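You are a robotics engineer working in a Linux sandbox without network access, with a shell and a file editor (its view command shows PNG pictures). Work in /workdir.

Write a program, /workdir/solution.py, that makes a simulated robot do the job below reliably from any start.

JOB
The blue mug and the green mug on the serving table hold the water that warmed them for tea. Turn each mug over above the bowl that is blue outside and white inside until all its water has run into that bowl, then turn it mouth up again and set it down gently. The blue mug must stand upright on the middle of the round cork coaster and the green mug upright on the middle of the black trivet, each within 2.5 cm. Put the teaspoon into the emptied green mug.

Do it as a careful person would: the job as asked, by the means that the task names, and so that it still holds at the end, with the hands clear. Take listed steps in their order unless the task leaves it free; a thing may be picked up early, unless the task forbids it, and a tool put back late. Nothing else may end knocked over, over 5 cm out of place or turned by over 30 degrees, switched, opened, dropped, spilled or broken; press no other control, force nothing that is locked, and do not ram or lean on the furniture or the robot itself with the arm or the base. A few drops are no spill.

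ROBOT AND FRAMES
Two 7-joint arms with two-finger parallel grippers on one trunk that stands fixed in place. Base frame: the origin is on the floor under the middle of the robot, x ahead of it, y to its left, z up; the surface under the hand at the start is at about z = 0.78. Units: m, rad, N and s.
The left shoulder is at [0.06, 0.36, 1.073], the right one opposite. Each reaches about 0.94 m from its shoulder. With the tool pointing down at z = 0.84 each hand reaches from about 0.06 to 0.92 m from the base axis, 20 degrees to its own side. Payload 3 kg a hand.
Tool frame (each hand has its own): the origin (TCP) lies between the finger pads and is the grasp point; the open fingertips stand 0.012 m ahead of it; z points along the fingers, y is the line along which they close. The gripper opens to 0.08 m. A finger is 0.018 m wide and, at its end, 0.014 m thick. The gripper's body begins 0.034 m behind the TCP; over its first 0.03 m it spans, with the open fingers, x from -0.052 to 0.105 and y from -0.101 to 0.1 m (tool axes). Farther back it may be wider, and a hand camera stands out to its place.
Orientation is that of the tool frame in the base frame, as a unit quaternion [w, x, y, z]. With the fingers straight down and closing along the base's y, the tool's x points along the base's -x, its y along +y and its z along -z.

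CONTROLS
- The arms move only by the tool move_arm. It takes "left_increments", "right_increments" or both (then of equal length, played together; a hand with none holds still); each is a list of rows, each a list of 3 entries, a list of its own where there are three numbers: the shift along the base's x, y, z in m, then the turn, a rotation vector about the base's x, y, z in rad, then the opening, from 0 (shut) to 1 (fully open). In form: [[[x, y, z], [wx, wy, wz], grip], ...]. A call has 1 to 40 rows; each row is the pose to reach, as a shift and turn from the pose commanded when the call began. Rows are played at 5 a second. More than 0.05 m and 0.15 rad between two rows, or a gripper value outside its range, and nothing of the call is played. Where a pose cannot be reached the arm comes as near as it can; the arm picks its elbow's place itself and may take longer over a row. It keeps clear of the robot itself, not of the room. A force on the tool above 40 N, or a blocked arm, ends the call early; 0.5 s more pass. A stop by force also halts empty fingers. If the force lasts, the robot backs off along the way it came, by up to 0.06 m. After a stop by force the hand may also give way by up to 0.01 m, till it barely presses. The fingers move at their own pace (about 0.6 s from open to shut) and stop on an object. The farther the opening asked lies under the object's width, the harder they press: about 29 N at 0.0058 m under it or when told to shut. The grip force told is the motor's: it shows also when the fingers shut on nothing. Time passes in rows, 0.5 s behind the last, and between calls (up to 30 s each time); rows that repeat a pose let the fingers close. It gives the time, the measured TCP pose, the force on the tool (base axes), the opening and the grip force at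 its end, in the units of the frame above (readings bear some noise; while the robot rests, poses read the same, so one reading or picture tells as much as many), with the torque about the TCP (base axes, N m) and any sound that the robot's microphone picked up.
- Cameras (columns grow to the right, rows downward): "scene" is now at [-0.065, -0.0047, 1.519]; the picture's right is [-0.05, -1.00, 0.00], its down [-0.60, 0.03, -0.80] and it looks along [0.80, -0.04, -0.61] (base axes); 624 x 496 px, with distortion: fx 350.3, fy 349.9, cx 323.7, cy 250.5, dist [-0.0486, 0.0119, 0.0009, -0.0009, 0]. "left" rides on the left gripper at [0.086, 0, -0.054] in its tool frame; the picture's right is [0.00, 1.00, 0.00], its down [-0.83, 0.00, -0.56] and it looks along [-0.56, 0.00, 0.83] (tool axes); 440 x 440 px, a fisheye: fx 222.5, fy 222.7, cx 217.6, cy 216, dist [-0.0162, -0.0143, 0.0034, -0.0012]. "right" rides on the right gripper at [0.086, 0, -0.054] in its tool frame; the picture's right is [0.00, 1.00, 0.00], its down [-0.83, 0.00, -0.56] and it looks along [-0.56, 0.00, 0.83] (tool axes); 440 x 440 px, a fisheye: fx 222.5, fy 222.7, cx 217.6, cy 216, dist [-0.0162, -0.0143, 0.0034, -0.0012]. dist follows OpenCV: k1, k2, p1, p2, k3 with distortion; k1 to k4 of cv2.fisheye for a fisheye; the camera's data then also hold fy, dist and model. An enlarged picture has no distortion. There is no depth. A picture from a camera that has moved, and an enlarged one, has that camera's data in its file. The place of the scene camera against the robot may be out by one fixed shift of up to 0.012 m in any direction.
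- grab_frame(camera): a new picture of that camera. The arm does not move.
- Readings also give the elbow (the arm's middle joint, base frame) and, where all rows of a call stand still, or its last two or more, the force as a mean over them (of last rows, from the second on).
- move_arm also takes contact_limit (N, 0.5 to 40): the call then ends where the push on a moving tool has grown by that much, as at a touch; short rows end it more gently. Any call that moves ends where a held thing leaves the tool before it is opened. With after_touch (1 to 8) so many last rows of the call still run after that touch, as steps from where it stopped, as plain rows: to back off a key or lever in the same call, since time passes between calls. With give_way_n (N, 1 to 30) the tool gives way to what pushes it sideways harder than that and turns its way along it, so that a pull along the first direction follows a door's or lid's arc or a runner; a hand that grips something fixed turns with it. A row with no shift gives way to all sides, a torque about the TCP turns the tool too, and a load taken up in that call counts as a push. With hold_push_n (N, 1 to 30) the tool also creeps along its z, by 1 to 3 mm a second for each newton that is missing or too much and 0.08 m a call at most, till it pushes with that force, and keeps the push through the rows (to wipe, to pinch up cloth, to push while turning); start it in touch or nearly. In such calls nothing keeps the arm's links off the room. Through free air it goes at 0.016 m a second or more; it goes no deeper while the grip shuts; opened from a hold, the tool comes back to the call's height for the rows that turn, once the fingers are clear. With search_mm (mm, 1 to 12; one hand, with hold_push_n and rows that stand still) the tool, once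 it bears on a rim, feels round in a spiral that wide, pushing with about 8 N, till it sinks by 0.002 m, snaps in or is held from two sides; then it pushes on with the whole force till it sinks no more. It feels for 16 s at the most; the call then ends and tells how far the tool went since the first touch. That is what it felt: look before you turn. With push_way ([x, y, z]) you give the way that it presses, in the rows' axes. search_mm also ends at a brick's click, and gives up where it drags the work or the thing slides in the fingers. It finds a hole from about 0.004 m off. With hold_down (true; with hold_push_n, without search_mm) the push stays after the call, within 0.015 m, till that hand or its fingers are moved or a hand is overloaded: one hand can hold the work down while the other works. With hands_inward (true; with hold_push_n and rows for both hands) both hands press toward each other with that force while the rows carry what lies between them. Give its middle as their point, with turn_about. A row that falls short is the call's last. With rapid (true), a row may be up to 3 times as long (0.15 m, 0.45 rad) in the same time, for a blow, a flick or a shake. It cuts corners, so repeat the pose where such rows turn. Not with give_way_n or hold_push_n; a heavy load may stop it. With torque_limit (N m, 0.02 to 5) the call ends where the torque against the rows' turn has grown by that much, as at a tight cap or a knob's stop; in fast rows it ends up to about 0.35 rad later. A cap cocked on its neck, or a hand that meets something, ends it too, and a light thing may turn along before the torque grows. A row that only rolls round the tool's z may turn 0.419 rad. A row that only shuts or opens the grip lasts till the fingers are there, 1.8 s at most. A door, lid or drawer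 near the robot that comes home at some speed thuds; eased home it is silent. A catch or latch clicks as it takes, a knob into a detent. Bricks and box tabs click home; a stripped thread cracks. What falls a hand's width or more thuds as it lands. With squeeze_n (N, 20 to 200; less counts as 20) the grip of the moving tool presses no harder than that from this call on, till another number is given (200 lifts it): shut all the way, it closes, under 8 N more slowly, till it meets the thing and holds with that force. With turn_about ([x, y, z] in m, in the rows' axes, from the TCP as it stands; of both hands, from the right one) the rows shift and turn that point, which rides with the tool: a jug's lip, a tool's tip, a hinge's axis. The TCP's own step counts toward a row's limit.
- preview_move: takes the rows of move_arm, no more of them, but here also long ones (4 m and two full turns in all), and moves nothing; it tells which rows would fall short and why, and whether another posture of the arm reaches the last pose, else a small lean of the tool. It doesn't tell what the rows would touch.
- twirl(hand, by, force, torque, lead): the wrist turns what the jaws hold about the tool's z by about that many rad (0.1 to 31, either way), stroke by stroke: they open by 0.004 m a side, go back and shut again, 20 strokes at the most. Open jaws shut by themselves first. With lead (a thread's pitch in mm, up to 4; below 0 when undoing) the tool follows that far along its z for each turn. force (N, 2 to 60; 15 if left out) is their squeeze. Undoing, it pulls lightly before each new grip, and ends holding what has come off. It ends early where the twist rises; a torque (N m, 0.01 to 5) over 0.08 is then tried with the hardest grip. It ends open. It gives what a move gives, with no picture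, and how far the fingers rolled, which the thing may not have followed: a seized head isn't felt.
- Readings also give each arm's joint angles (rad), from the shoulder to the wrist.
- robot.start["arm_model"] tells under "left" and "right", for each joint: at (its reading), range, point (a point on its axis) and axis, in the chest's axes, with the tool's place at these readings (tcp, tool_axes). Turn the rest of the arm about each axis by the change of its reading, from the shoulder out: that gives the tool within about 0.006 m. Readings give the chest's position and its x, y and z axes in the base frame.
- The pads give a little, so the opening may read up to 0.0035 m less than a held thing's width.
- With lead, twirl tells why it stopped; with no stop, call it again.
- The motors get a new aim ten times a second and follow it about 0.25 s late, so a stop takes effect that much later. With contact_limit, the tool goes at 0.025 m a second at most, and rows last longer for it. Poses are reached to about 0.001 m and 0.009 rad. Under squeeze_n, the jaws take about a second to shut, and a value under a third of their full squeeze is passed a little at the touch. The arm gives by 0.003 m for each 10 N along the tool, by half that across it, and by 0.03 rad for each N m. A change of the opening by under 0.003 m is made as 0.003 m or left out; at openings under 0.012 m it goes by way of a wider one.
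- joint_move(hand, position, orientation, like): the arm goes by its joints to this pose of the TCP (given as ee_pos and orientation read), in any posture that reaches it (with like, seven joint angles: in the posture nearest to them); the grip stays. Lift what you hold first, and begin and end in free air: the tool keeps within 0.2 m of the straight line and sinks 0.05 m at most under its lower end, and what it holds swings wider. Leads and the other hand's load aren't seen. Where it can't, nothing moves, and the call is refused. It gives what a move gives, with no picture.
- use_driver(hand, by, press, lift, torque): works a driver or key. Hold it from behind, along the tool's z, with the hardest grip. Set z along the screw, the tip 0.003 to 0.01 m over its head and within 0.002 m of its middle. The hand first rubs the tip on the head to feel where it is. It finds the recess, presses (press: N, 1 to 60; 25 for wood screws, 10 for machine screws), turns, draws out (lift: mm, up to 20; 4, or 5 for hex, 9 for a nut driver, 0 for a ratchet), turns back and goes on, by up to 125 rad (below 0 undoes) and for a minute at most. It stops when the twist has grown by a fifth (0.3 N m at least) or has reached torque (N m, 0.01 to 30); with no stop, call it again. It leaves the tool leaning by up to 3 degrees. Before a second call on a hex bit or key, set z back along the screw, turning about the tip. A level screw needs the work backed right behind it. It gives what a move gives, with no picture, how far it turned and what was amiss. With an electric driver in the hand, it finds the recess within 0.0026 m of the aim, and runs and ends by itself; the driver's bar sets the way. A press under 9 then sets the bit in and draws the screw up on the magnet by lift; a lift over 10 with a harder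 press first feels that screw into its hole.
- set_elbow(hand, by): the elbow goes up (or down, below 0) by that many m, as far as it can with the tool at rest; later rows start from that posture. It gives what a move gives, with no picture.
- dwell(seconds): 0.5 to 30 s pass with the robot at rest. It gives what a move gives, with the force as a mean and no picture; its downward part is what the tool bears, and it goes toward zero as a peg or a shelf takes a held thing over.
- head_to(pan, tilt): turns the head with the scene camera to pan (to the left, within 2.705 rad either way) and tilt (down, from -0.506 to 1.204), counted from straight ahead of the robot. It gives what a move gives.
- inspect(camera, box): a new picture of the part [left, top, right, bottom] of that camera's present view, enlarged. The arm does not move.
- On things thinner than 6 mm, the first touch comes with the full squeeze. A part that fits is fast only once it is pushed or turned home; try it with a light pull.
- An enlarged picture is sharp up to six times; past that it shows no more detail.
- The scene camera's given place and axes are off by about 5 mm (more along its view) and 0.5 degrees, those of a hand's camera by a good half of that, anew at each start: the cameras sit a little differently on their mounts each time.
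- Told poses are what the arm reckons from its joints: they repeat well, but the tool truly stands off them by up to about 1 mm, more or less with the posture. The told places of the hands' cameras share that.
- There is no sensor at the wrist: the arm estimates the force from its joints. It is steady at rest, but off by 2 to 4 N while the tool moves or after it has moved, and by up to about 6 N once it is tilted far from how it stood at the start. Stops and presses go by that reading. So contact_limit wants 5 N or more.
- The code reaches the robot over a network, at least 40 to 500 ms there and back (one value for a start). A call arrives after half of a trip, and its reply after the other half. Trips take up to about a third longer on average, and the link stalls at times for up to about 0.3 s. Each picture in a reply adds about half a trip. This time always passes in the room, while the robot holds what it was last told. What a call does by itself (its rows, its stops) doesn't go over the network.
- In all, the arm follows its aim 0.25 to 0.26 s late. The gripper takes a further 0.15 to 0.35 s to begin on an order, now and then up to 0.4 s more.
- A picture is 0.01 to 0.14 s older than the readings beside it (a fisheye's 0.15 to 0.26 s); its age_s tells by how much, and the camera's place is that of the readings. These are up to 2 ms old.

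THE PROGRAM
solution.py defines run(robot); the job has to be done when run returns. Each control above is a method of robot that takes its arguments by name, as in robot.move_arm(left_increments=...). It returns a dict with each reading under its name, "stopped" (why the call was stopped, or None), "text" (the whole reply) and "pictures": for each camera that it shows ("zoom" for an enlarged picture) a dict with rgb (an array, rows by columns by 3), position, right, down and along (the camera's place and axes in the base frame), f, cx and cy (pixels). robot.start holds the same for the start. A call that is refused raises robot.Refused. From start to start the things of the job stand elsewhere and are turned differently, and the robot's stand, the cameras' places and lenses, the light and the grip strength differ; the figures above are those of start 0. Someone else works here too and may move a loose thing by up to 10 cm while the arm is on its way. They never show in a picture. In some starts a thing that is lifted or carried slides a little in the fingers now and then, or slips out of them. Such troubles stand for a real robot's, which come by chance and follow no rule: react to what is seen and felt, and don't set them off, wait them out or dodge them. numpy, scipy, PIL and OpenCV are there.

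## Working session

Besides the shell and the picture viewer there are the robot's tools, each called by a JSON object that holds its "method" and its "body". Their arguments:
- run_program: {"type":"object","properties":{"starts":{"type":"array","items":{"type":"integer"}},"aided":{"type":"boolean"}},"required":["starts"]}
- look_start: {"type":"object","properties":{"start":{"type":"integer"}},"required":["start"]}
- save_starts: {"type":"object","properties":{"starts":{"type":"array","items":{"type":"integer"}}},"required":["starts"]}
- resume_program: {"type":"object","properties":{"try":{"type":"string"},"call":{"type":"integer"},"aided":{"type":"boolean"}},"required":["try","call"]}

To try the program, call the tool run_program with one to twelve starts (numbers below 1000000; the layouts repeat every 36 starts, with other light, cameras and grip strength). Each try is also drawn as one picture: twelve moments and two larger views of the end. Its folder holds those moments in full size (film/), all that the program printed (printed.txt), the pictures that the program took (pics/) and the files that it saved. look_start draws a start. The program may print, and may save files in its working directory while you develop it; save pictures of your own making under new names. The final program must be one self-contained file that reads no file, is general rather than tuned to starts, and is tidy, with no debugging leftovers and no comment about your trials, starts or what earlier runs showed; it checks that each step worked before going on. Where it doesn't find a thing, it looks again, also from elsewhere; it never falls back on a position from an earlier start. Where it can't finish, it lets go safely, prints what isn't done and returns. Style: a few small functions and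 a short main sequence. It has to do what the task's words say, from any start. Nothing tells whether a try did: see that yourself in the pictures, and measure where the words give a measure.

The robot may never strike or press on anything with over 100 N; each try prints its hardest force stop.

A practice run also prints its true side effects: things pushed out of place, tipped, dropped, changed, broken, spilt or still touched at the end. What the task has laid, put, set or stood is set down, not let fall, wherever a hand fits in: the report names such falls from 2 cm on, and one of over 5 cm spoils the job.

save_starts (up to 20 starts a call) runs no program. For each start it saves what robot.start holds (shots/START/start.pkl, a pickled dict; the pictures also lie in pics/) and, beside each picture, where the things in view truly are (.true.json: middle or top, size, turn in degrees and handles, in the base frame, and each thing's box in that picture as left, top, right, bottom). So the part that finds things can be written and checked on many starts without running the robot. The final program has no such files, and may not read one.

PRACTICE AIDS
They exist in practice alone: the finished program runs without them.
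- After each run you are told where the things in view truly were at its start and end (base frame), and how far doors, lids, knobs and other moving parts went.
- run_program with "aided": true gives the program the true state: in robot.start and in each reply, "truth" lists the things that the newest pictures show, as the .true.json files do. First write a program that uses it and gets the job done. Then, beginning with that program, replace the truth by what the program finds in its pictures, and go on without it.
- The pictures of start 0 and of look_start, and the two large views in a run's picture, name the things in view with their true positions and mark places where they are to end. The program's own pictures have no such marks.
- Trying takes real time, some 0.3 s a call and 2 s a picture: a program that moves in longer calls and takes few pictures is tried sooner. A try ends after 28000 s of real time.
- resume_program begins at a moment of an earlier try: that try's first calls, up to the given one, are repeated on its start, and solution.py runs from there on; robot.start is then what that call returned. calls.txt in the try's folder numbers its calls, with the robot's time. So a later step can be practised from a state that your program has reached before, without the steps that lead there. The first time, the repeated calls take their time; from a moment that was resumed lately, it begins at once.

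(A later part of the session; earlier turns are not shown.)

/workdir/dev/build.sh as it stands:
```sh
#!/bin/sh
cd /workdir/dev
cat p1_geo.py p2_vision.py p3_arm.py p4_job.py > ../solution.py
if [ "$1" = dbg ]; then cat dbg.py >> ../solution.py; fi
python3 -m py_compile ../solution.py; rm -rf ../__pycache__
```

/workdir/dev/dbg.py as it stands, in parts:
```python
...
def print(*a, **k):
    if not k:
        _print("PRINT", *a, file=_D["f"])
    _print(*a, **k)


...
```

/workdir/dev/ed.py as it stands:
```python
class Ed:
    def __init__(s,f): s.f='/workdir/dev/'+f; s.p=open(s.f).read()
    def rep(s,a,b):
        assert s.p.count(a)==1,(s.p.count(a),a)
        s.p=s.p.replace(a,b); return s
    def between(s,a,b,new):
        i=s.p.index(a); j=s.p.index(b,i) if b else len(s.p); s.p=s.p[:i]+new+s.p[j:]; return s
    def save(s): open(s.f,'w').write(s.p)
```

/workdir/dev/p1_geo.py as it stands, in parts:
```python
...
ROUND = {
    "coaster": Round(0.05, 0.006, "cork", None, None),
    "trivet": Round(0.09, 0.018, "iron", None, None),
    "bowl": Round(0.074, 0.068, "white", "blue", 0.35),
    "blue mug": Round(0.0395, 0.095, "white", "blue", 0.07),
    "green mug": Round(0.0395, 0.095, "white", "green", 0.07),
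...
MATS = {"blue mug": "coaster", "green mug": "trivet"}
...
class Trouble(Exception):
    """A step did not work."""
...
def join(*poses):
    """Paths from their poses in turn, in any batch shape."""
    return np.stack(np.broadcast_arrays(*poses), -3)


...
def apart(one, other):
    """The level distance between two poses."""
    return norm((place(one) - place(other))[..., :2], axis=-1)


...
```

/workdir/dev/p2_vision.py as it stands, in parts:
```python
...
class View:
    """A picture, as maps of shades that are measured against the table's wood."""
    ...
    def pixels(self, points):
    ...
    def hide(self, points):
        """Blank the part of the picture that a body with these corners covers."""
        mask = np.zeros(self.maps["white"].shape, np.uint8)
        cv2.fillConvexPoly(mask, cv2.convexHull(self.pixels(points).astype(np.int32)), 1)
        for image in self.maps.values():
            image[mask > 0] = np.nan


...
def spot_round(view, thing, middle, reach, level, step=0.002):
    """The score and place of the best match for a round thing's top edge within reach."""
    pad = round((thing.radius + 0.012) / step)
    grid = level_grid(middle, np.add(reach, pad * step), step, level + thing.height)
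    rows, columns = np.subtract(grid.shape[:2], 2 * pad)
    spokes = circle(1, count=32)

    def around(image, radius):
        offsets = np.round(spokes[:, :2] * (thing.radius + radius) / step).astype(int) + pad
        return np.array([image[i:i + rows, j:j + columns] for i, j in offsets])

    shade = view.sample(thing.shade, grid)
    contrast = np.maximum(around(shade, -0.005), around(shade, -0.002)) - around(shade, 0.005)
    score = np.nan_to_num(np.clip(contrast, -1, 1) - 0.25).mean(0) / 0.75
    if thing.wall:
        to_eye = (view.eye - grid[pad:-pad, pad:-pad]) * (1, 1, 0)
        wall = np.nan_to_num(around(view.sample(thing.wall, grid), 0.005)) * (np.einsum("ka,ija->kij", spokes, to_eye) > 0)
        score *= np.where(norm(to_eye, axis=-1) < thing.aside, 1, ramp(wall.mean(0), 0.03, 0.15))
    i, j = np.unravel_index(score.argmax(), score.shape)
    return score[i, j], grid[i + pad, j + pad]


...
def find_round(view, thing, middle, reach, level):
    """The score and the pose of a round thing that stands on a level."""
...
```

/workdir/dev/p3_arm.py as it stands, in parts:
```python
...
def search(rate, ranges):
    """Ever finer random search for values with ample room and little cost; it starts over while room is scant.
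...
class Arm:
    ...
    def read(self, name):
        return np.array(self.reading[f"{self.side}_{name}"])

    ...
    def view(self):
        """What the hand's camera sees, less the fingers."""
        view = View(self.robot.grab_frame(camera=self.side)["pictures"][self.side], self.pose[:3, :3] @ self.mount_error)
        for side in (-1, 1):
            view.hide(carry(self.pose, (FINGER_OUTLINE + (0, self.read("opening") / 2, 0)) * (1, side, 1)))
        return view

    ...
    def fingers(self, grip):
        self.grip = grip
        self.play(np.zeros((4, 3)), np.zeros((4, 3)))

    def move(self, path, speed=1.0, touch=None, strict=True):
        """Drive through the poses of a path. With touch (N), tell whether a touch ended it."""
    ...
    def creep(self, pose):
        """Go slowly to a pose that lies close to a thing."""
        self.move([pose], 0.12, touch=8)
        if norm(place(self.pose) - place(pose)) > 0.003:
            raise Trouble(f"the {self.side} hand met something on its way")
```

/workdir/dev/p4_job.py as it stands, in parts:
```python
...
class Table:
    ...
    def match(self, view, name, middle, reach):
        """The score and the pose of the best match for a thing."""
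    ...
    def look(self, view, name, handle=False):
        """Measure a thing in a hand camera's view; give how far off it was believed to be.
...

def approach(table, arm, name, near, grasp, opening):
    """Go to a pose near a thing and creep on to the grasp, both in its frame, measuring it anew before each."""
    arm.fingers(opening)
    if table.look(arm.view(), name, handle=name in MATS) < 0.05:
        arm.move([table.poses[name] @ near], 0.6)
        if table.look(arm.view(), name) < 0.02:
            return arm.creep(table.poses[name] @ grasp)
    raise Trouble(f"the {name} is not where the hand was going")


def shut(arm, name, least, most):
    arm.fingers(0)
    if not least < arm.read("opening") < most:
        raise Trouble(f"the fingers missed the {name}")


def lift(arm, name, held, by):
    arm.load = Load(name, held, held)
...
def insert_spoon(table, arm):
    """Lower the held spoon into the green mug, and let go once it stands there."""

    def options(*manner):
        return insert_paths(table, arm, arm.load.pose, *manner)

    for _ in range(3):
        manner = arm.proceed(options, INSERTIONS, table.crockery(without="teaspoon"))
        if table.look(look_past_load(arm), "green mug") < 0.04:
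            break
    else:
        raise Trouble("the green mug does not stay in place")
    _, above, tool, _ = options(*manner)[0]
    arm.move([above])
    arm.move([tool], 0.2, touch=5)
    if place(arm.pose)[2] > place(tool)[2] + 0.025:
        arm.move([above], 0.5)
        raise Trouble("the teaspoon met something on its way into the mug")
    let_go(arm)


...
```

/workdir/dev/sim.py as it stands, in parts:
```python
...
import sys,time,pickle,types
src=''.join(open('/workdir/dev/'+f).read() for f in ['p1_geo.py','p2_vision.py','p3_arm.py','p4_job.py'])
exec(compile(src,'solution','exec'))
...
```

View /workdir/dev/m0.png

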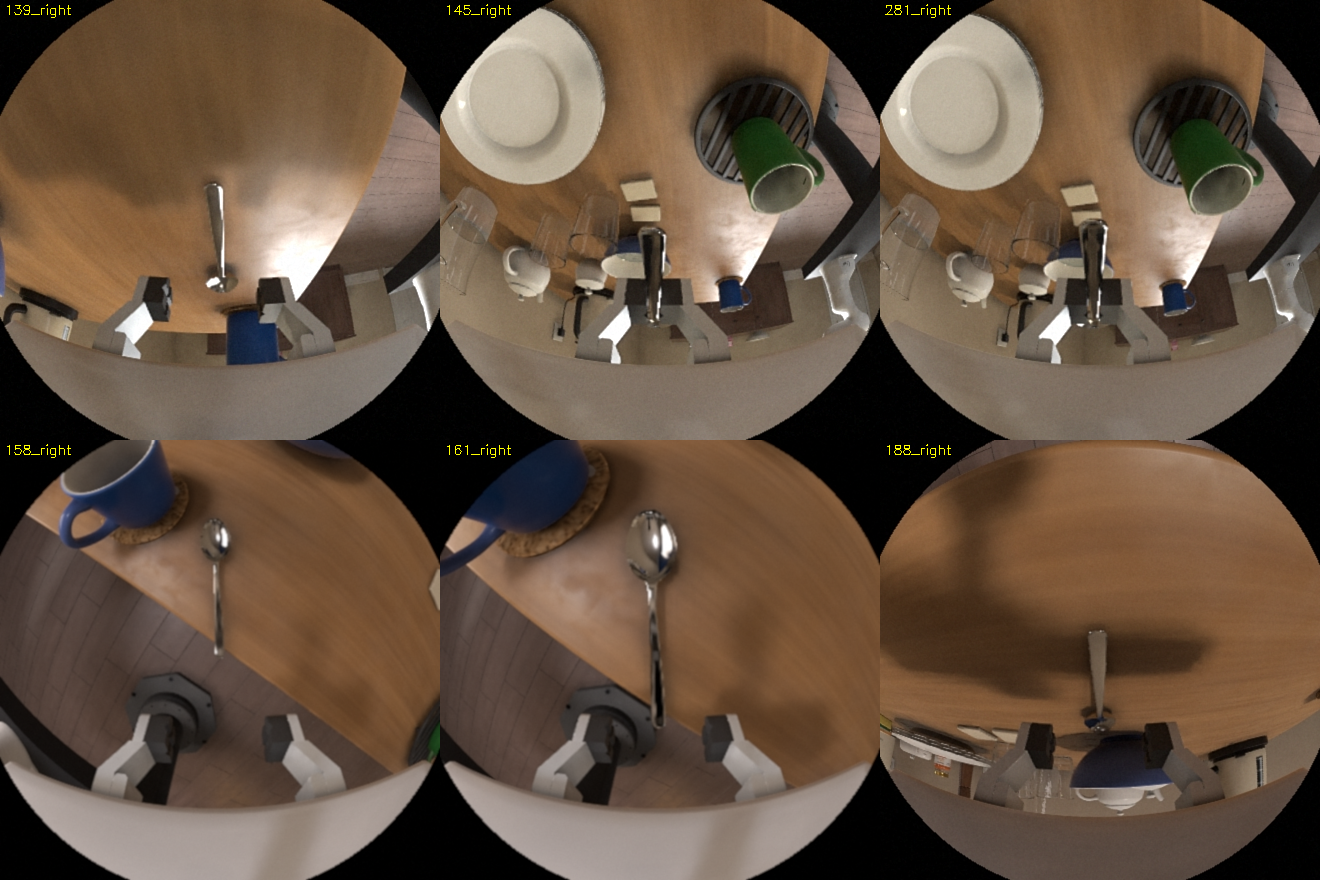

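```bash
cd /workdir/dev; cat ft.py; echo ------; cat mkfind.py; echo -----; cat st.py; ls -la finds.pkl; cat ../runs/045_start115/pics/145_right.json
```

```text
import pickle,sys,json
from PIL import Image
from multiprocessing import Pool
src=''.join(open('/workdir/dev/'+(sys.argv[2] if len(sys.argv)>2 else '')+f).read() for f in ['p1_geo.py','p2_vision.py'])
exec(src); cv2.setNumThreads(1)
def load(j):
    d=json.load(open(j)); d['rgb']=np.array(Image.open(j[:-5]+'.png').convert('RGB')); return d
S=[s for s in pickle.load(open('finds.pkl','rb')) if s['name'].split()[-1] in sys.argv[1].split(',')]
A=[s for s in pickle.load(open('finds.pkl','rb')) if s['cam']=='zoom' and 'mug' in s['name']]
def off(s):
    c=[a for a in A if a['tag'].split(':')[0].split('_')[1]==s['tag'].split(':')[0].split('_')[1]]
    a=min(c,key=lambda a:norm(a['true']-s['true'])); return a['at']-a['true']
def one(s):
    vs=[View(load(f),s['off']) for f in s['files']]; T=ROUND[s['name']]
    if s['hide'] is not None: vs[0].hide(s['hide'])
    sc,p=max((find_round(v,T,s['at'],.03,s['level']) for v in vs),key=lambda m:m[0])
    e=(place(p)[:2]-s['true']-(off(s) if s['cam']=='zoom' else 0))*1e3
    for v in vs: v.hide(place(p)+circle(T.radius+.012,T.height))
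    f,fp=max((find_round(v,T,*((TABLE_MIDDLE,TABLE_REACH) if s['cam']=='zoom' else (s['at'],.14)),s['level']) for v in vs),key=lambda m:m[0])
    return sc,f,*e,*place(fp)[:2]
with Pool(2) as P: R=np.array(P.map(one,S))
np.set_printoptions(precision=2,suppress=True,linewidth=220)
for key in sorted({(s['name'],s['cam']=='zoom') for s in S}):
    i=np.array([k for k,s in enumerate(S) if (s['name'],s['cam']=='zoom')==key]); r=R[i]
    print(key,len(i),'true',np.percentile(r[:,0],[0,10,50]),'false',np.percentile(r[:,1],[50,90,100]),'err',np.median(r[:,2:4],0),r[:,2:4].std(0),np.abs(r[:,2:4]).max(0))
    print('    low',[(S[k]['tag'],round(float(R[k,0]),2)) for k in i[np.argsort(r[:,0])[:3]]],'false',[(S[k]['tag'],R[k,4:]) for k in i[np.argsort(-r[:,1])[:2]]])
------
import pickle,glob,json,re,os,sys
exec(''.join(open('/workdir/dev/'+f).read() for f in ['p1_geo.py','p2_vision.py']))
from PIL import Image
def load(j):
    d=json.load(open(j)); d['rgb']=np.array(Image.open(j[:-5]+'.png').convert('RGB')); return d
def toolof(p):
    C=np.array([p['right'],p['down'],p['along']]).T
    a=np.radians(34); M=np.array([[0,1,0],[-np.cos(a),0,-np.sin(a)],[-np.sin(a),0,np.cos(a)]]).T
    T=np.eye(4); T[:3,:3]=C@M.T; T[:3,3]=np.array(p['position'])-T[:3,:3]@CAMERA; return T
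S=[];seen=set()
for d in sorted(glob.glob('/workdir/runs/0*/dbg.txt')):
    d=d[:-8]; run=d[14:]
    if int(run[:3])<12: continue
    calls=[int(l.split()[0]) for l in open(d+'/calls.txt') if l.split()[-1] in('grab_frame','inspect')]
    js=[j for j in sorted(glob.glob(d+'/pics/*.json')) if '/000_' not in j and 'true' not in j]
    if len(js)!=len(calls): print('skip',run,len(js),len(calls)); continue
    J=dict(zip(calls,js))
    try: H={e[0]:e for e in pickle.load(open(d+'/log.pkl','rb')) if len(e)==8}
    except Exception: H={}
    E={c:find_mount_error(View(load(d+f'/pics/000_{c}.json')),toolof(load(d+f'/pics/000_{c}.json'))) for c in('left','right')}
    best={}
    for m in re.finditer(r'#(\d+) find ([a-z ]+) (\S+) \[([^\]]*)\] h (\S+) err \[([^\]]*)\] yaw (\S+) tilt (\d+) z \[([\d.]+)',open(d+'/dbg.txt').read()):
        n,name,sc=int(m[1]),m[2],float(m[3]); at=np.array(m[4].split(),float); err=np.array(m[6].split(),float)/1e3
        if n in J and 'zoom' not in J[n] and norm(err[:2])>.035 and name!='teaspoon' and norm(err[:2])<.3: at,err,sc=at-err,err*0,.01
        if n not in J or norm(err[:2])>.035 or (int(m[8])>3 and name!='teaspoon') or float(m[9])>.8: continue
        if sc>best.get((n,name),(0,))[0]: best[n,name]=(sc,at,err,float(m[7]),float(m[9]))
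    for (n,name),(sc,at,err,yaw,z) in best.items():
        cam=J[n].split('_')[-1][:-5]
        key=(run.split('start')[1],name,cam,*np.round(at[:2]*50),round(sc*10))
        if key in seen: continue
        seen.add(key)
        s=dict(tag=f'{run}:{n}',name=name,cam=cam,old=sc,true=at[:2]-err[:2],at=at[:2],level=TABLE if name=='teaspoon' else z,yaw=yaw,hide=None,off=0)
        if cam=='zoom': s['files']=[J[k] for k in(n-2,n-1,n)]
        else:
            s['files']=[J[n]]; s['off']=toolof(json.load(open(J[n])))[:3,:3]@E[cam]
            if n in H: s['hide']=carry(H[n][3]@H[n][5],MUG_OUTLINE if 'mug' in H[n][2] else SPOON_OUTLINE)
        S.append(s)
pickle.dump(S,open('finds.pkl','wb')); print(Counter((s['name'],s['cam']=='zoom') for s in S))
-----
import pickle,sys,json
from PIL import Image
from multiprocessing import Pool
exec(''.join(open('/workdir/dev/'+(sys.argv[1] if len(sys.argv)>1 else '')+f).read() for f in ['p1_geo.py','p2_vision.py'])); cv2.setNumThreads(1)
def load(j):
    d=json.load(open(j)); d['rgb']=np.array(Image.open(j[:-5]+'.png').convert('RGB')); return d
S=[s for s in pickle.load(open('finds.pkl','rb')) if s['name']=='teaspoon' and (len(sys.argv)>2 or s['cam']!='zoom')]
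def toolof(p):
    C=np.array([p['right'],p['down'],p['along']]).T
    a=np.radians(34); M=np.array([[0,1,0],[-np.cos(a),0,-np.sin(a)],[-np.sin(a),0,np.cos(a)]]).T
    T=np.eye(4); T[:3,:3]=C@M.T; T[:3,3]=np.array(p['position'])-T[:3,:3]@CAMERA; return T
def one(s):
    vs=[View(load(f),s['off']) for f in s['files']]
    if s['cam']!='zoom':
        for side in (-1,1): vs[0].hide(carry(toolof(vs[0].camera),(FINGER_OUTLINE+(0,.022,0))*(1,side,1)))
        if s['tag']=='023_start8:97': cv2.imwrite('m0.png',np.where(np.isfinite(vs[0].maps['colour']),vs[0].camera['rgb'][...,::-1],vs[0].camera['rgb']//2+100))
    sc,p=max((find_spoon(v,s['at'],.03) for v in vs),key=lambda m:m[0])
    T=upright((*(s['at'] if s['cam']=='zoom' else s['true']),TABLE),np.radians(s['yaw'])); e=inv(T)@p
    for v in vs: v.hide(carry(T,circle(1,.007,16)*(.08,.025,1)))
    f,fp=max((find_spoon(v,*((TABLE_MIDDLE,TABLE_REACH) if s['cam']=='zoom' else (s['at'],.14))) for v in vs),key=lambda m:m[0])
    return sc,f,*place(e)[:2]*1e3,np.degrees(heading(e)),*place(fp)[:2]
with Pool(2) as P: R=np.array(P.map(one,S))
np.set_printoptions(precision=2,suppress=True,linewidth=220)
for key in {s['cam']=='zoom' for s in S}:
    i=np.array([k for k,s in enumerate(S) if (s['cam']=='zoom')==key]); r=R[i]
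    print('zoom' if key else 'hand',len(i),'true',np.percentile(r[:,0],[0,10,50]),'false',np.percentile(r[:,1],[50,90,100]),'err',np.median(r[:,2:5],0),np.percentile(np.abs(r[:,2:5]),90,axis=0),np.abs(r[:,2:5]).max(0))
    print('    low',[(S[k]['tag'],R[k,[0,4]]) for k in i[np.argsort(r[:,0])[:5]]],'\n    false',[(S[k]['tag'],R[k,[1,5,6]]) for k in i[np.argsort(-r[:,1])[:4]]])
-rw-r--r-- 1 agent agent 289760 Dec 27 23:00 finds.pkl
{"position": [0.7712, -0.4862, 1.0377], "right": [-0.9918, 0.1281, -0.0019], "down": [0.0763, 0.6022, 0.7947], "along": [0.1029, 0.788, -0.607], "f": 222.5, "cx": 217.6, "cy": 216.0, "fy": 222.7, "dist": [-0.0162, -0.0143, 0.0034, -0.0012], "model": "fisheye", "age_s": 0.208}
```

```bash
cd /workdir/dev; time python3 mkfind.py 2>&1 | tail -3; nproc
```

```text
Counter({('green mug', False): 146, ('teaspoon', False): 121, ('blue mug', True): 113, ('bowl', False): 109, ('trivet', True): 105, ('blue mug', False): 105, ('green mug', True): 104, ('teaspoon', True): 88, ('bowl', True): 71, ('coaster', True): 62, ('coaster', False): 44, ('trivet', False): 43})
2
real	0m23.904s
user	0m19.557s
sys	0m3.857s
```

```bash
cd /workdir/dev; time python3 ft.py mug,bowl,coaster,trivet; time python3 st.py
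```

```text
('blue mug', False) 105 true [0.19 0.72 0.91] false [0.13 0.26 0.37] err [-0.02  0.03] [1.58 0.91] [4.29 2.14]
    low [('038_start47:61', 0.19), ('038_start14:213', 0.26), ('038_start47:180', 0.28)] false [('045_start125:22', array([0.9, 0.3])), ('045_start112:22', array([0.88, 0.18]))]
('blue mug', True) 113 true [0.55 0.79 0.93] false [0.15 0.2  0.25] err [-0.31  0.21] [10.9   7.71] [32.83 22.7 ]
    low [('045_start114:7', 0.55), ('045_start114:18', 0.55), ('045_start114:36', 0.6)] false [('045_start123:106', array([0.58, 0.47])), ('045_start123:62', array([0.58, 0.47]))]
('bowl', False) 109 true [0.35 0.5  0.71] false [0.09 0.22 0.31] err [0.11 0.1 ] [1.47 1.74] [4.84 4.2 ]
    low [('033_start11:22', 0.35), ('033_start2:97', 0.35), ('012_start1:62', 0.42)] false [('023_start7:71', array([0.99, 0.06])), ('033_start2:97', array([1.04, 0.  ]))]
('bowl', True) 71 true [0.53 0.77 0.89] false [0.02 0.14 0.18] err [-1.27  1.44] [9.13 7.63] [26.83 19.61]
    low [('012_start3:138', 0.53), ('012_start3:154', 0.53), ('038_start14:18', 0.75)] false [('042_start13:18', array([0.89, 0.44])), ('042_start13:7', array([0.89, 0.44]))]
('coaster', False) 44 true [0.33 0.7  0.84] false [0.16 0.31 0.36] err [0.13 0.85] [1.27 1.29] [3.31 3.54]
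    low [('033_start11:32', 0.33), ('027_start11:32', 0.55), ('033_start21:32', 0.56)] false [('033_start11:32', array([0.6 , 0.44])), ('039_start47:65', array([0.6 , 0.44]))]
('coaster', True) 62 true [0.18 0.31 0.82] false [0.3  0.36 0.38] err [-0.38  0.21] [10.78  5.91] [30.93 16.55]
    low [('023_start9:91', 0.18), ('023_start21:45', 0.2), ('042_start11:122', 0.29)] false [('033_start14:45', array([ 0.58, -0.26])), ('038_start14:18', array([ 0.58, -0.26]))]
('green mug', False) 146 true [0.14 0.75 0.9 ] false [0.13 0.23 0.34] err [-0.65  0.32] [1.38 1.  ] [3.69 3.77]
    low [('045_start115:119', 0.14), ('045_start115:148', 0.19), ('038_start47:248', 0.22)] false [('012_start1:49', array([ 0.5 , -0.18])), ('023_start5:158', array([ 0.5 , -0.14]))]
('green mug', True) 104 true [0.49 0.82 0.94] false [0.   0.19 0.3 ] err [-0.27  0.11] [8.18 7.96] [30.75 24.69]
    low [('038_start47:18', 0.49), ('023_start11:7', 0.61), ('038_start47:7', 0.61)] false [('045_start124:7', array([ 0.5 , -0.57])), ('045_start124:18', array([ 0.5 , -0.57]))]
('trivet', False) 43 true [0.47 0.61 0.89] false [0.   0.05 0.08] err [0.27 0.57] [0.97 1.27] [2.34 3.14]
    low [('027_start2:86', 0.47), ('027_start5:68', 0.51), ('018_start3:69', 0.53)] false [('012_start2:70', array([ 0.72, -0.41])), ('023_start7:78', array([ 0.69, -0.2 ]))]
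('trivet', True) 105 true [0.62 0.71 0.85] false [0.21 0.29 0.32] err [-2.55  0.89] [9.14 8.39] [28.95 24.82]
    low [('045_start126:104', 0.62), ('045_start123:134', 0.63), ('039_start47:126', 0.63)] false [('023_start9:171', array([0.89, 0.14])), ('045_start123:18', array([0.94, 0.08]))]
hand 121 true [0.27 0.61 0.85] false [0.26 0.44 0.58] err [ 1.3  -0.65 -0.  ] [7.02 2.57 3.  ] [23.98  5.83  6.  ]
    low [('045_start115:201', array([ 0.27, -5.  ])), ('023_start8:97', array([ 0.43, -3.  ])), ('045_start115:217', array([ 0.51, -5.  ])), ('042_start29:163', array([ 0.51, -2.  ])), ('045_start114:184', array([ 0.55, -1.  ]))] 
    false [('027_start21:140', array([0.58, 0.59, 0.03])), ('027_start21:138', array([ 0.53,  0.59, -0.19])), ('023_start9:183', array([ 0.53,  0.6 , -0.2 ])), ('042_start23:221', array([ 0.53,  0.91, -0.21]))]
real	2m3.961s
user	3m19.946s
sys	0m30.932s

real	1m13.432s
user	2m16.149s
sys	0m0.623s
```

```bash
cd /workdir/dev; cat > lo.py <<'EOF'
import pickle,sys,json
from PIL import Image
exec(''.join(open('/workdir/dev/'+f).read() for f in ['p1_geo.py','p2_vision.py']))
def load(j):
    d=json.load(open(j)); d['rgb']=np.array(Image.open(j[:-5]+'.png').convert('RGB')); return d
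np.set_printoptions(precision=1,suppress=True,linewidth=220)
S=[s for s in pickle.load(open('finds.pkl','rb')) if s['cam']!='zoom' and s['name'].split()[-1] in sys.argv[1].split(',')]
R=[]
for s in S:
    v=View(load(s['files'][0]),s['off']); T=ROUND[s['name']]
    if s['hide'] is not None: v.hide(s['hide'])
    sc,at=spot_round(v,T,s['at'],.03,s['level']); both,_=find_round(v,T,s['at'],.03,s['level'])
    R.append((both,sc,s,v))
R.sort(key=lambda r:r[0]); ims=[]
for both,sc,s,v in R[:8]:
    print(s['tag'],s['name'],round(both,2),round(sc,2))
    T=ROUND[s['name']]; c=v.pixels(np.array([[*s['true'],s['level']+T.height]]))[0].astype(int)
    w=np.nan_to_num(v.maps[T.shade],nan=0)*120
    both=np.hstack([cv2.getRectSubPix(np.ascontiguousarray(a),(160,160),tuple(map(float,c))) for a in (v.camera['rgb'][...,::-1],np.dstack([w.clip(0,255).astype(np.uint8)]*3))])
    ims.append(both)
cv2.imwrite('m0.png',cv2.resize(np.vstack([np.hstack(ims[i:i+2]) for i in range(0,8,2)]),None,fx=1.6,fy=1.6))
EOF
python3 lo.py mug
```

```text
045_start115:119 green mug 0.14 0.14
038_start47:61 blue mug 0.18 0.18
045_start115:148 green mug 0.19 0.19
038_start47:248 green mug 0.22 0.22
045_start115:274 green mug 0.23 0.23
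038_start14:213 blue mug 0.25 0.25
038_start47:180 blue mug 0.28 0.28
038_start14:230 green mug 0.31 0.31
```

View /workdir/dev/m0.png

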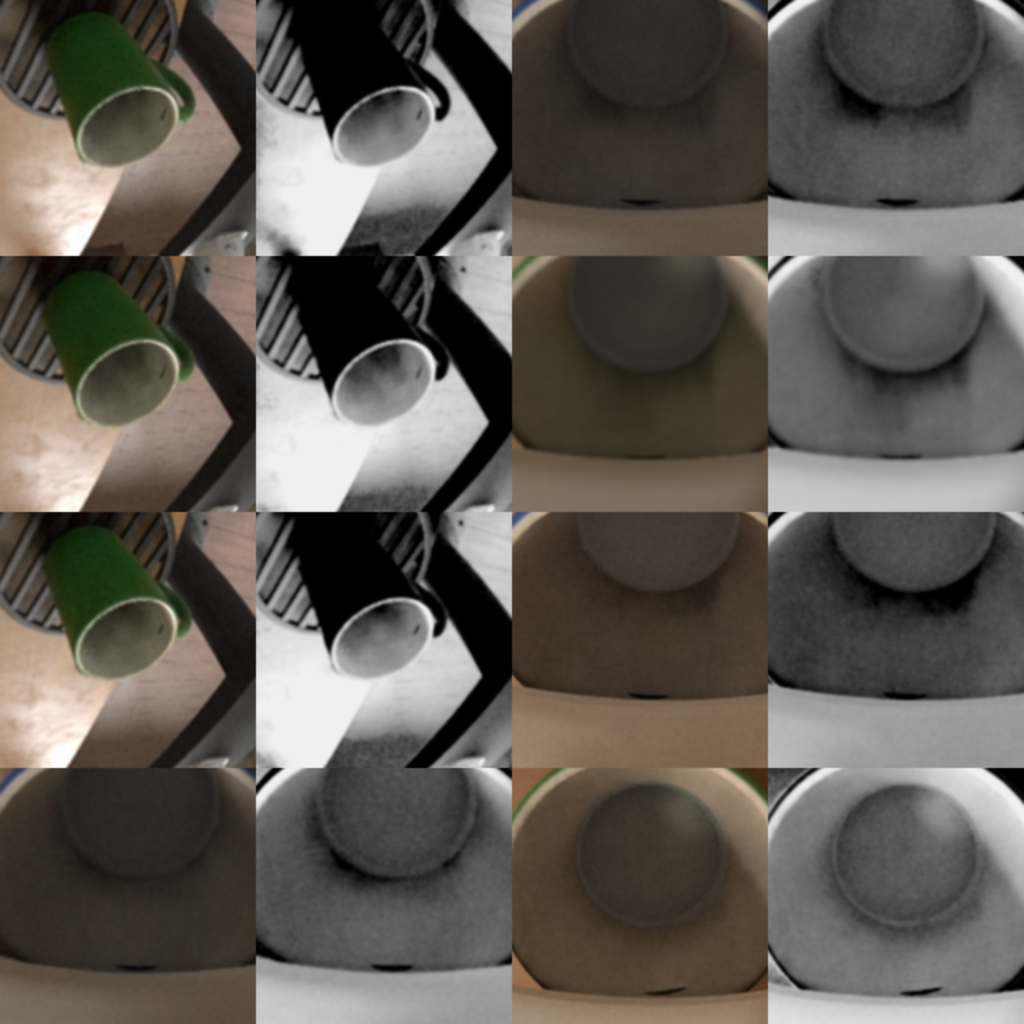

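```bash
cd /workdir/dev; cat > sl.py <<'EOF'
import glob,re,numpy as np
np.set_printoptions(precision=2,suppress=True,linewidth=200)
far,near=[],[]
for d in sorted(glob.glob('/workdir/runs/0[34]*/dbg.txt')):
    L=open(d).read().split('\n'); z=None; last=None
    for i,l in enumerate(L):
        m=re.match(r'\s+#\d+ \d+s move_ \w \d+ \[([^\]]*)\]',l)
        if m: z=float(m[1].split()[2])
        if 'joint' in l: z=2
        m=re.search(r'#(\d+) find teaspoon (\S+) \[([^\]]*)\] h (\S+) err \[([^\]]*)\] yaw (\S+) tilt (\d+)',l)
        if m and z<.95 and ('look' in L[i+1] or 'PRINT' in L[i+1]):
            e=np.array(m[5].split(),float); y=np.radians(float(m[6]))
            row=(float(m[2]),e[0]*np.cos(y)+e[1]*np.sin(y),-e[0]*np.sin(y)+e[1]*np.cos(y),(float(m[4])-float(m[6])+180)%360-180)
            (far if z>.86 else near).append(row)
            if z<=.86 and (abs(row[1])>6 or row[0]<.62): print(d[14:-8],m[1],np.array(row),'far',np.array(far[-1]))
for n,r in (('far',far),('near',near)):
    r=np.array(r); ok=np.abs(r[:,1])<40; r=r[ok]
    print(n,len(r),'score',np.percentile(r[:,0],[0,10,50]),'abs err 50/90/100',np.percentile(np.abs(r[:,1:]),[50,90,100],axis=0).T)
EOF
python3 sl.py
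```

```text
033_start8 83 [ 0.57 -5.24 -2.55 -3.  ] far [ 0.84 -3.08 -0.73 -3.  ]
042_start24 180 [ 0.87  6.22 -1.15 -2.  ] far [ 0.95 -0.28  1.98 -2.  ]
042_start29 165 [ 0.6  -1.18 -1.62 -2.  ] far [ 0.51 -5.59 -0.88 -2.  ]
045_start111 112 [ 0.59 -1.84 -2.57 -2.  ] far [ 0.65  2.57 -1.84  2.  ]
045_start112 161 [ 0.84 -8.91 -1.63  0.  ] far [ 0.96  1.07 -0.93  0.  ]
045_start114 184 [  0.33 -28.76  -7.94   3.  ] far [ 0.8  -0.27 -1.39  0.  ]
045_start115 114 [ 0.73  8.25 -4.57 -3.  ] far [ 0.8   4.15 -2.79 -3.  ]
045_start115 201 [   0.      1.03  -58.99 -173.  ] far [ 0.91  3.3  -1.45 -4.  ]
045_start115 219 [ 0.63 -6.02  0.9  -5.  ] far [ 0.51 -0.02  1.   -5.  ]
045_start115 240 [ 0.54 12.39 -3.94 -1.  ] far [ 0.73  0.26 -2.99 -1.  ]
045_start115 292 [ 0.7  15.99 -4.29 -4.  ] far [ 0.83  1.51 -2.78  0.  ]
045_start118 136 [  0.57  -5.     0.1  170.  ] far [ 0.6   0.96 -2.02 -2.  ]
045_start118 154 [  0.59  -5.     0.1  170.  ] far [ 0.58 -0.62 -0.79 -2.  ]
045_start118 172 [ 0.58 -1.85 -2.36 -2.  ] far [ 0.61 -0.62 -0.79 -2.  ]
045_start123 188 [0.88 8.48 1.43 0.  ] far [ 0.89  3.13 -0.42  0.  ]
045_start125 113 [ 0.47 17.58  4.   -2.  ] far [0.8  2.96 0.47 3.  ]
far 61 score [0.51 0.63 0.89] abs err 50/90/100 [[2.   5.   6.72]
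 [1.   2.5  3.81]
 [1.   3.   5.  ]]
near 61 score [0.   0.58 0.83] abs err 50/90/100 [[  2.     8.25  28.76]
 [  1.15   3.94  58.99]
 [  2.     4.   173.  ]]
```

```bash
cd /workdir; for f in runs/04[245]*/dbg.txt; do echo -n "$(echo $f | cut -d/ -f2) "; grep "find teaspoon" $f | awk '{n=$1; if($4>b[n]) b[n]=$4; if(!(n in o)){o[n]=++k; l[k]=n}} END{for(i=1;i<=6&&i<=k;i++) printf "%s:%s ", l[i], b[l[i]]; print ""}'; done
```

```text
042_start11 #7:0.98 #18:0.98 #36:0.98 #79:0.98 #122:0.98 #129:0.99 
042_start13 #7:0.78 #18:0.80 #56:0.79 #97:0.80 #125:0.79 #132:0.68 
042_start2 #7:0.82 #18:0.83 #44:0.84 #84:0.83 #128:0.83 #135:0.90 
042_start23 #7:0.97 #18:0.96 #60:0.96 #86:0.96 #106:0.96 #145:0.96 
042_start24 #7:0.95 #18:0.95 #36:0.95 #76:0.95 #116:0.96 #144:0.95 
042_start29 #7:0.78 #18:0.77 #36:0.77 #78:0.78 #117:0.78 #128:0.77 
042_start41 #7:0.98 #18:0.98 #36:0.98 #75:0.98 #95:0.98 #141:0.98 
042_start5 #7:0.98 #18:0.98 #36:0.98 #75:0.98 #118:0.98 #125:0.96 
044_start0 #7:0.73 #18:0.75 #61:0.74 #103:0.74 #110:0.85 #112:0.87 
044_start1 #7:0.98 #18:0.98 #58:0.98 #101:0.98 #108:0.98 #110:0.84 
044_start41 #7:0.98 #18:0.98 #36:0.98 #75:0.98 #118:0.98 #125:0.98 
044_start5 #7:0.98 #18:0.98 #36:0.98 #74:0.98 #120:0.98 #127:0.97 
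045_start111 #7:0.91 #18:0.90 #60:0.90 #103:0.90 #110:0.65 #112:0.59 
045_start112 #7:0.98 #18:0.97 #44:0.97 #81:0.97 #109:0.97 #152:0.97 
045_start114 #7:0.93 #18:0.94 #36:0.94 #56:0.94 #99:0.93 #143:0.94 
045_start115 #7:0.89 #18:0.88 #64:0.87 #105:0.88 #112:0.80 #114:0.73 
045_start116 #7:0.88 #18:0.89 #61:0.89 #107:0.89 #114:0.63 #116:0.66 
045_start117 #7:0.90 #18:0.89 #64:0.89 #107:0.89 #114:0.89 #116:0.78 
045_start118 #7:0.91 #18:0.91 #61:0.90 #99:0.90 #127:0.90 #134:0.60 
045_start120 #7:0.81 #18:0.81 #60:0.80 #105:0.80 #112:0.61 #114:0.84 
045_start123 #7:0.87 #18:0.87 #62:0.87 #106:0.87 #134:0.87 #141:0.87 
045_start124 #7:0.81 #18:0.81 #36:0.81 #77:0.81 #120:0.81 #127:0.80 
045_start125 #7:0.88 #18:0.88 #60:0.88 #104:0.88 #111:0.80 #113:0.59 
045_start126 #7:0.95 #18:0.95 #62:0.95 #104:0.96 #111:0.93 #113:0.88 
```

```bash
cd /workdir/dev; cat > /tmp/e.py <<'EOF'
from ed import Ed
e = Ed('p4_job.py')
e.between('def approach(', 'def shut(', '''def approach(table, arm, name, near, grasp, opening):
    """Go to a pose near a thing and creep on to the grasp, both in its frame, looking at it anew before each.

    The close look is the better measure of a mug; of the flat spoon it only tells that it is still there.
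    """
    arm.fingers(opening)
    if table.look(arm.view(), name, handle=name in MATS) < 0.05:
        first = table.poses[name]
        arm.move([first @ near], 0.6)
        table.look(arm.view(), name)
        if apart(first, table.poses[name]) < 0.02:
            table.poses[name] = table.poses[name] if name in MATS else first
            return arm.creep(table.poses[name] @ grasp)
    raise Trouble(f"the {name} is not where the hand was going")


''')
e.rep('arm.move([tool], 0.2, touch=5)', 'arm.move([tool], 0.2, touch=8)')
e.save()
e = Ed('p2_vision.py')
e.rep('''    contrast = np.maximum(around(shade, -0.005), around(shade, -0.002)) - around(shade, 0.005)
    score = np.nan_to_num(np.clip(contrast, -1, 1) - 0.25).mean(0) / 0.75
''', '''    inside, outside = np.maximum(around(shade, -0.005), around(shade, -0.002)), around(shade, 0.005)
    glare = (np.minimum(inside, outside) > 0.8) & (thing.shade == "white")  # a white ground tells nothing against a rim
    score = np.nan_to_num(np.clip(inside - outside, np.where(glare, 0.25, -1), 1) - 0.25).mean(0) / 0.75
''')
e.save()
EOF
PYTHONPATH=. python3 /tmp/e.py; python3 ft.py mug,bowl | cut -c1-220 | grep -v "^    low.*xxxx"; python3 lo.py mug
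```

```text
('blue mug', False) 105 true [0.31 0.79 0.92] false [0.19 0.29 0.38] err [-0.03 -0.  ] [1.58 0.91] [4.27 2.17]
    low [('038_start47:61', 0.31), ('038_start14:213', 0.4), ('038_start47:180', 0.42)] false [('045_start112:22', array([0.88, 0.18])), ('045_start125:22', array([0.9, 0.3]))]
('blue mug', True) 113 true [0.57 0.79 0.93] false [0.24 0.25 0.32] err [-0.31  0.21] [10.9   7.71] [32.81 22.7 ]
    low [('045_start114:7', 0.57), ('045_start114:18', 0.57), ('045_start114:36', 0.62)] false [('045_start123:62', array([0.58, 0.47])), ('045_start123:106', array([0.58, 0.47]))]
('bowl', False) 109 true [0.35 0.51 0.71] false [0.15 0.23 0.31] err [0.12 0.08] [1.47 1.74] [4.84 4.19]
    low [('033_start11:22', 0.35), ('033_start2:97', 0.39), ('023_start8:69', 0.45)] false [('023_start7:71', array([0.99, 0.06])), ('033_start2:97', array([1.04, 0.  ]))]
('bowl', True) 71 true [0.56 0.77 0.89] false [0.06 0.14 0.21] err [-1.26  1.43] [9.12 7.62] [26.85 19.53]
    low [('012_start3:138', 0.56), ('012_start3:154', 0.56), ('038_start14:18', 0.75)] false [('023_start11:7', array([0.95, 0.07])), ('042_start11:18', array([0.95, 0.07]))]
('green mug', False) 146 true [0.44 0.78 0.91] false [0.18 0.29 0.42] err [-0.65  0.32] [1.38 1.  ] [3.69 3.77]
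    low [('038_start47:248', 0.44), ('045_start115:119', 0.49), ('045_start115:148', 0.5)] false [('023_start5:158', array([ 0.5 , -0.14])), ('012_start1:49', array([ 0.5 , -0.18]))]
('green mug', True) 104 true [0.6  0.83 0.94] false [0.   0.2  0.43] err [-0.27  0.11] [8.17 7.97] [30.67 24.7 ]
    low [('038_start47:18', 0.6), ('023_start11:7', 0.64), ('042_start11:18', 0.65)] false [('045_start124:7', array([ 0.5 , -0.57])), ('045_start124:18', array([ 0.5 , -0.57]))]
038_start47:61 blue mug 0.31 0.31
038_start14:213 blue mug 0.39 0.39
038_start47:180 blue mug 0.43 0.43
038_start47:248 green mug 0.44 0.44
038_start47:44 blue mug 0.45 0.45
045_start115:119 green mug 0.49 0.49
045_start115:148 green mug 0.5 0.5
045_start115:274 green mug 0.5 0.5
```

```bash
cd /workdir; sh dev/build.sh dbg
```

```text
(no output)
```

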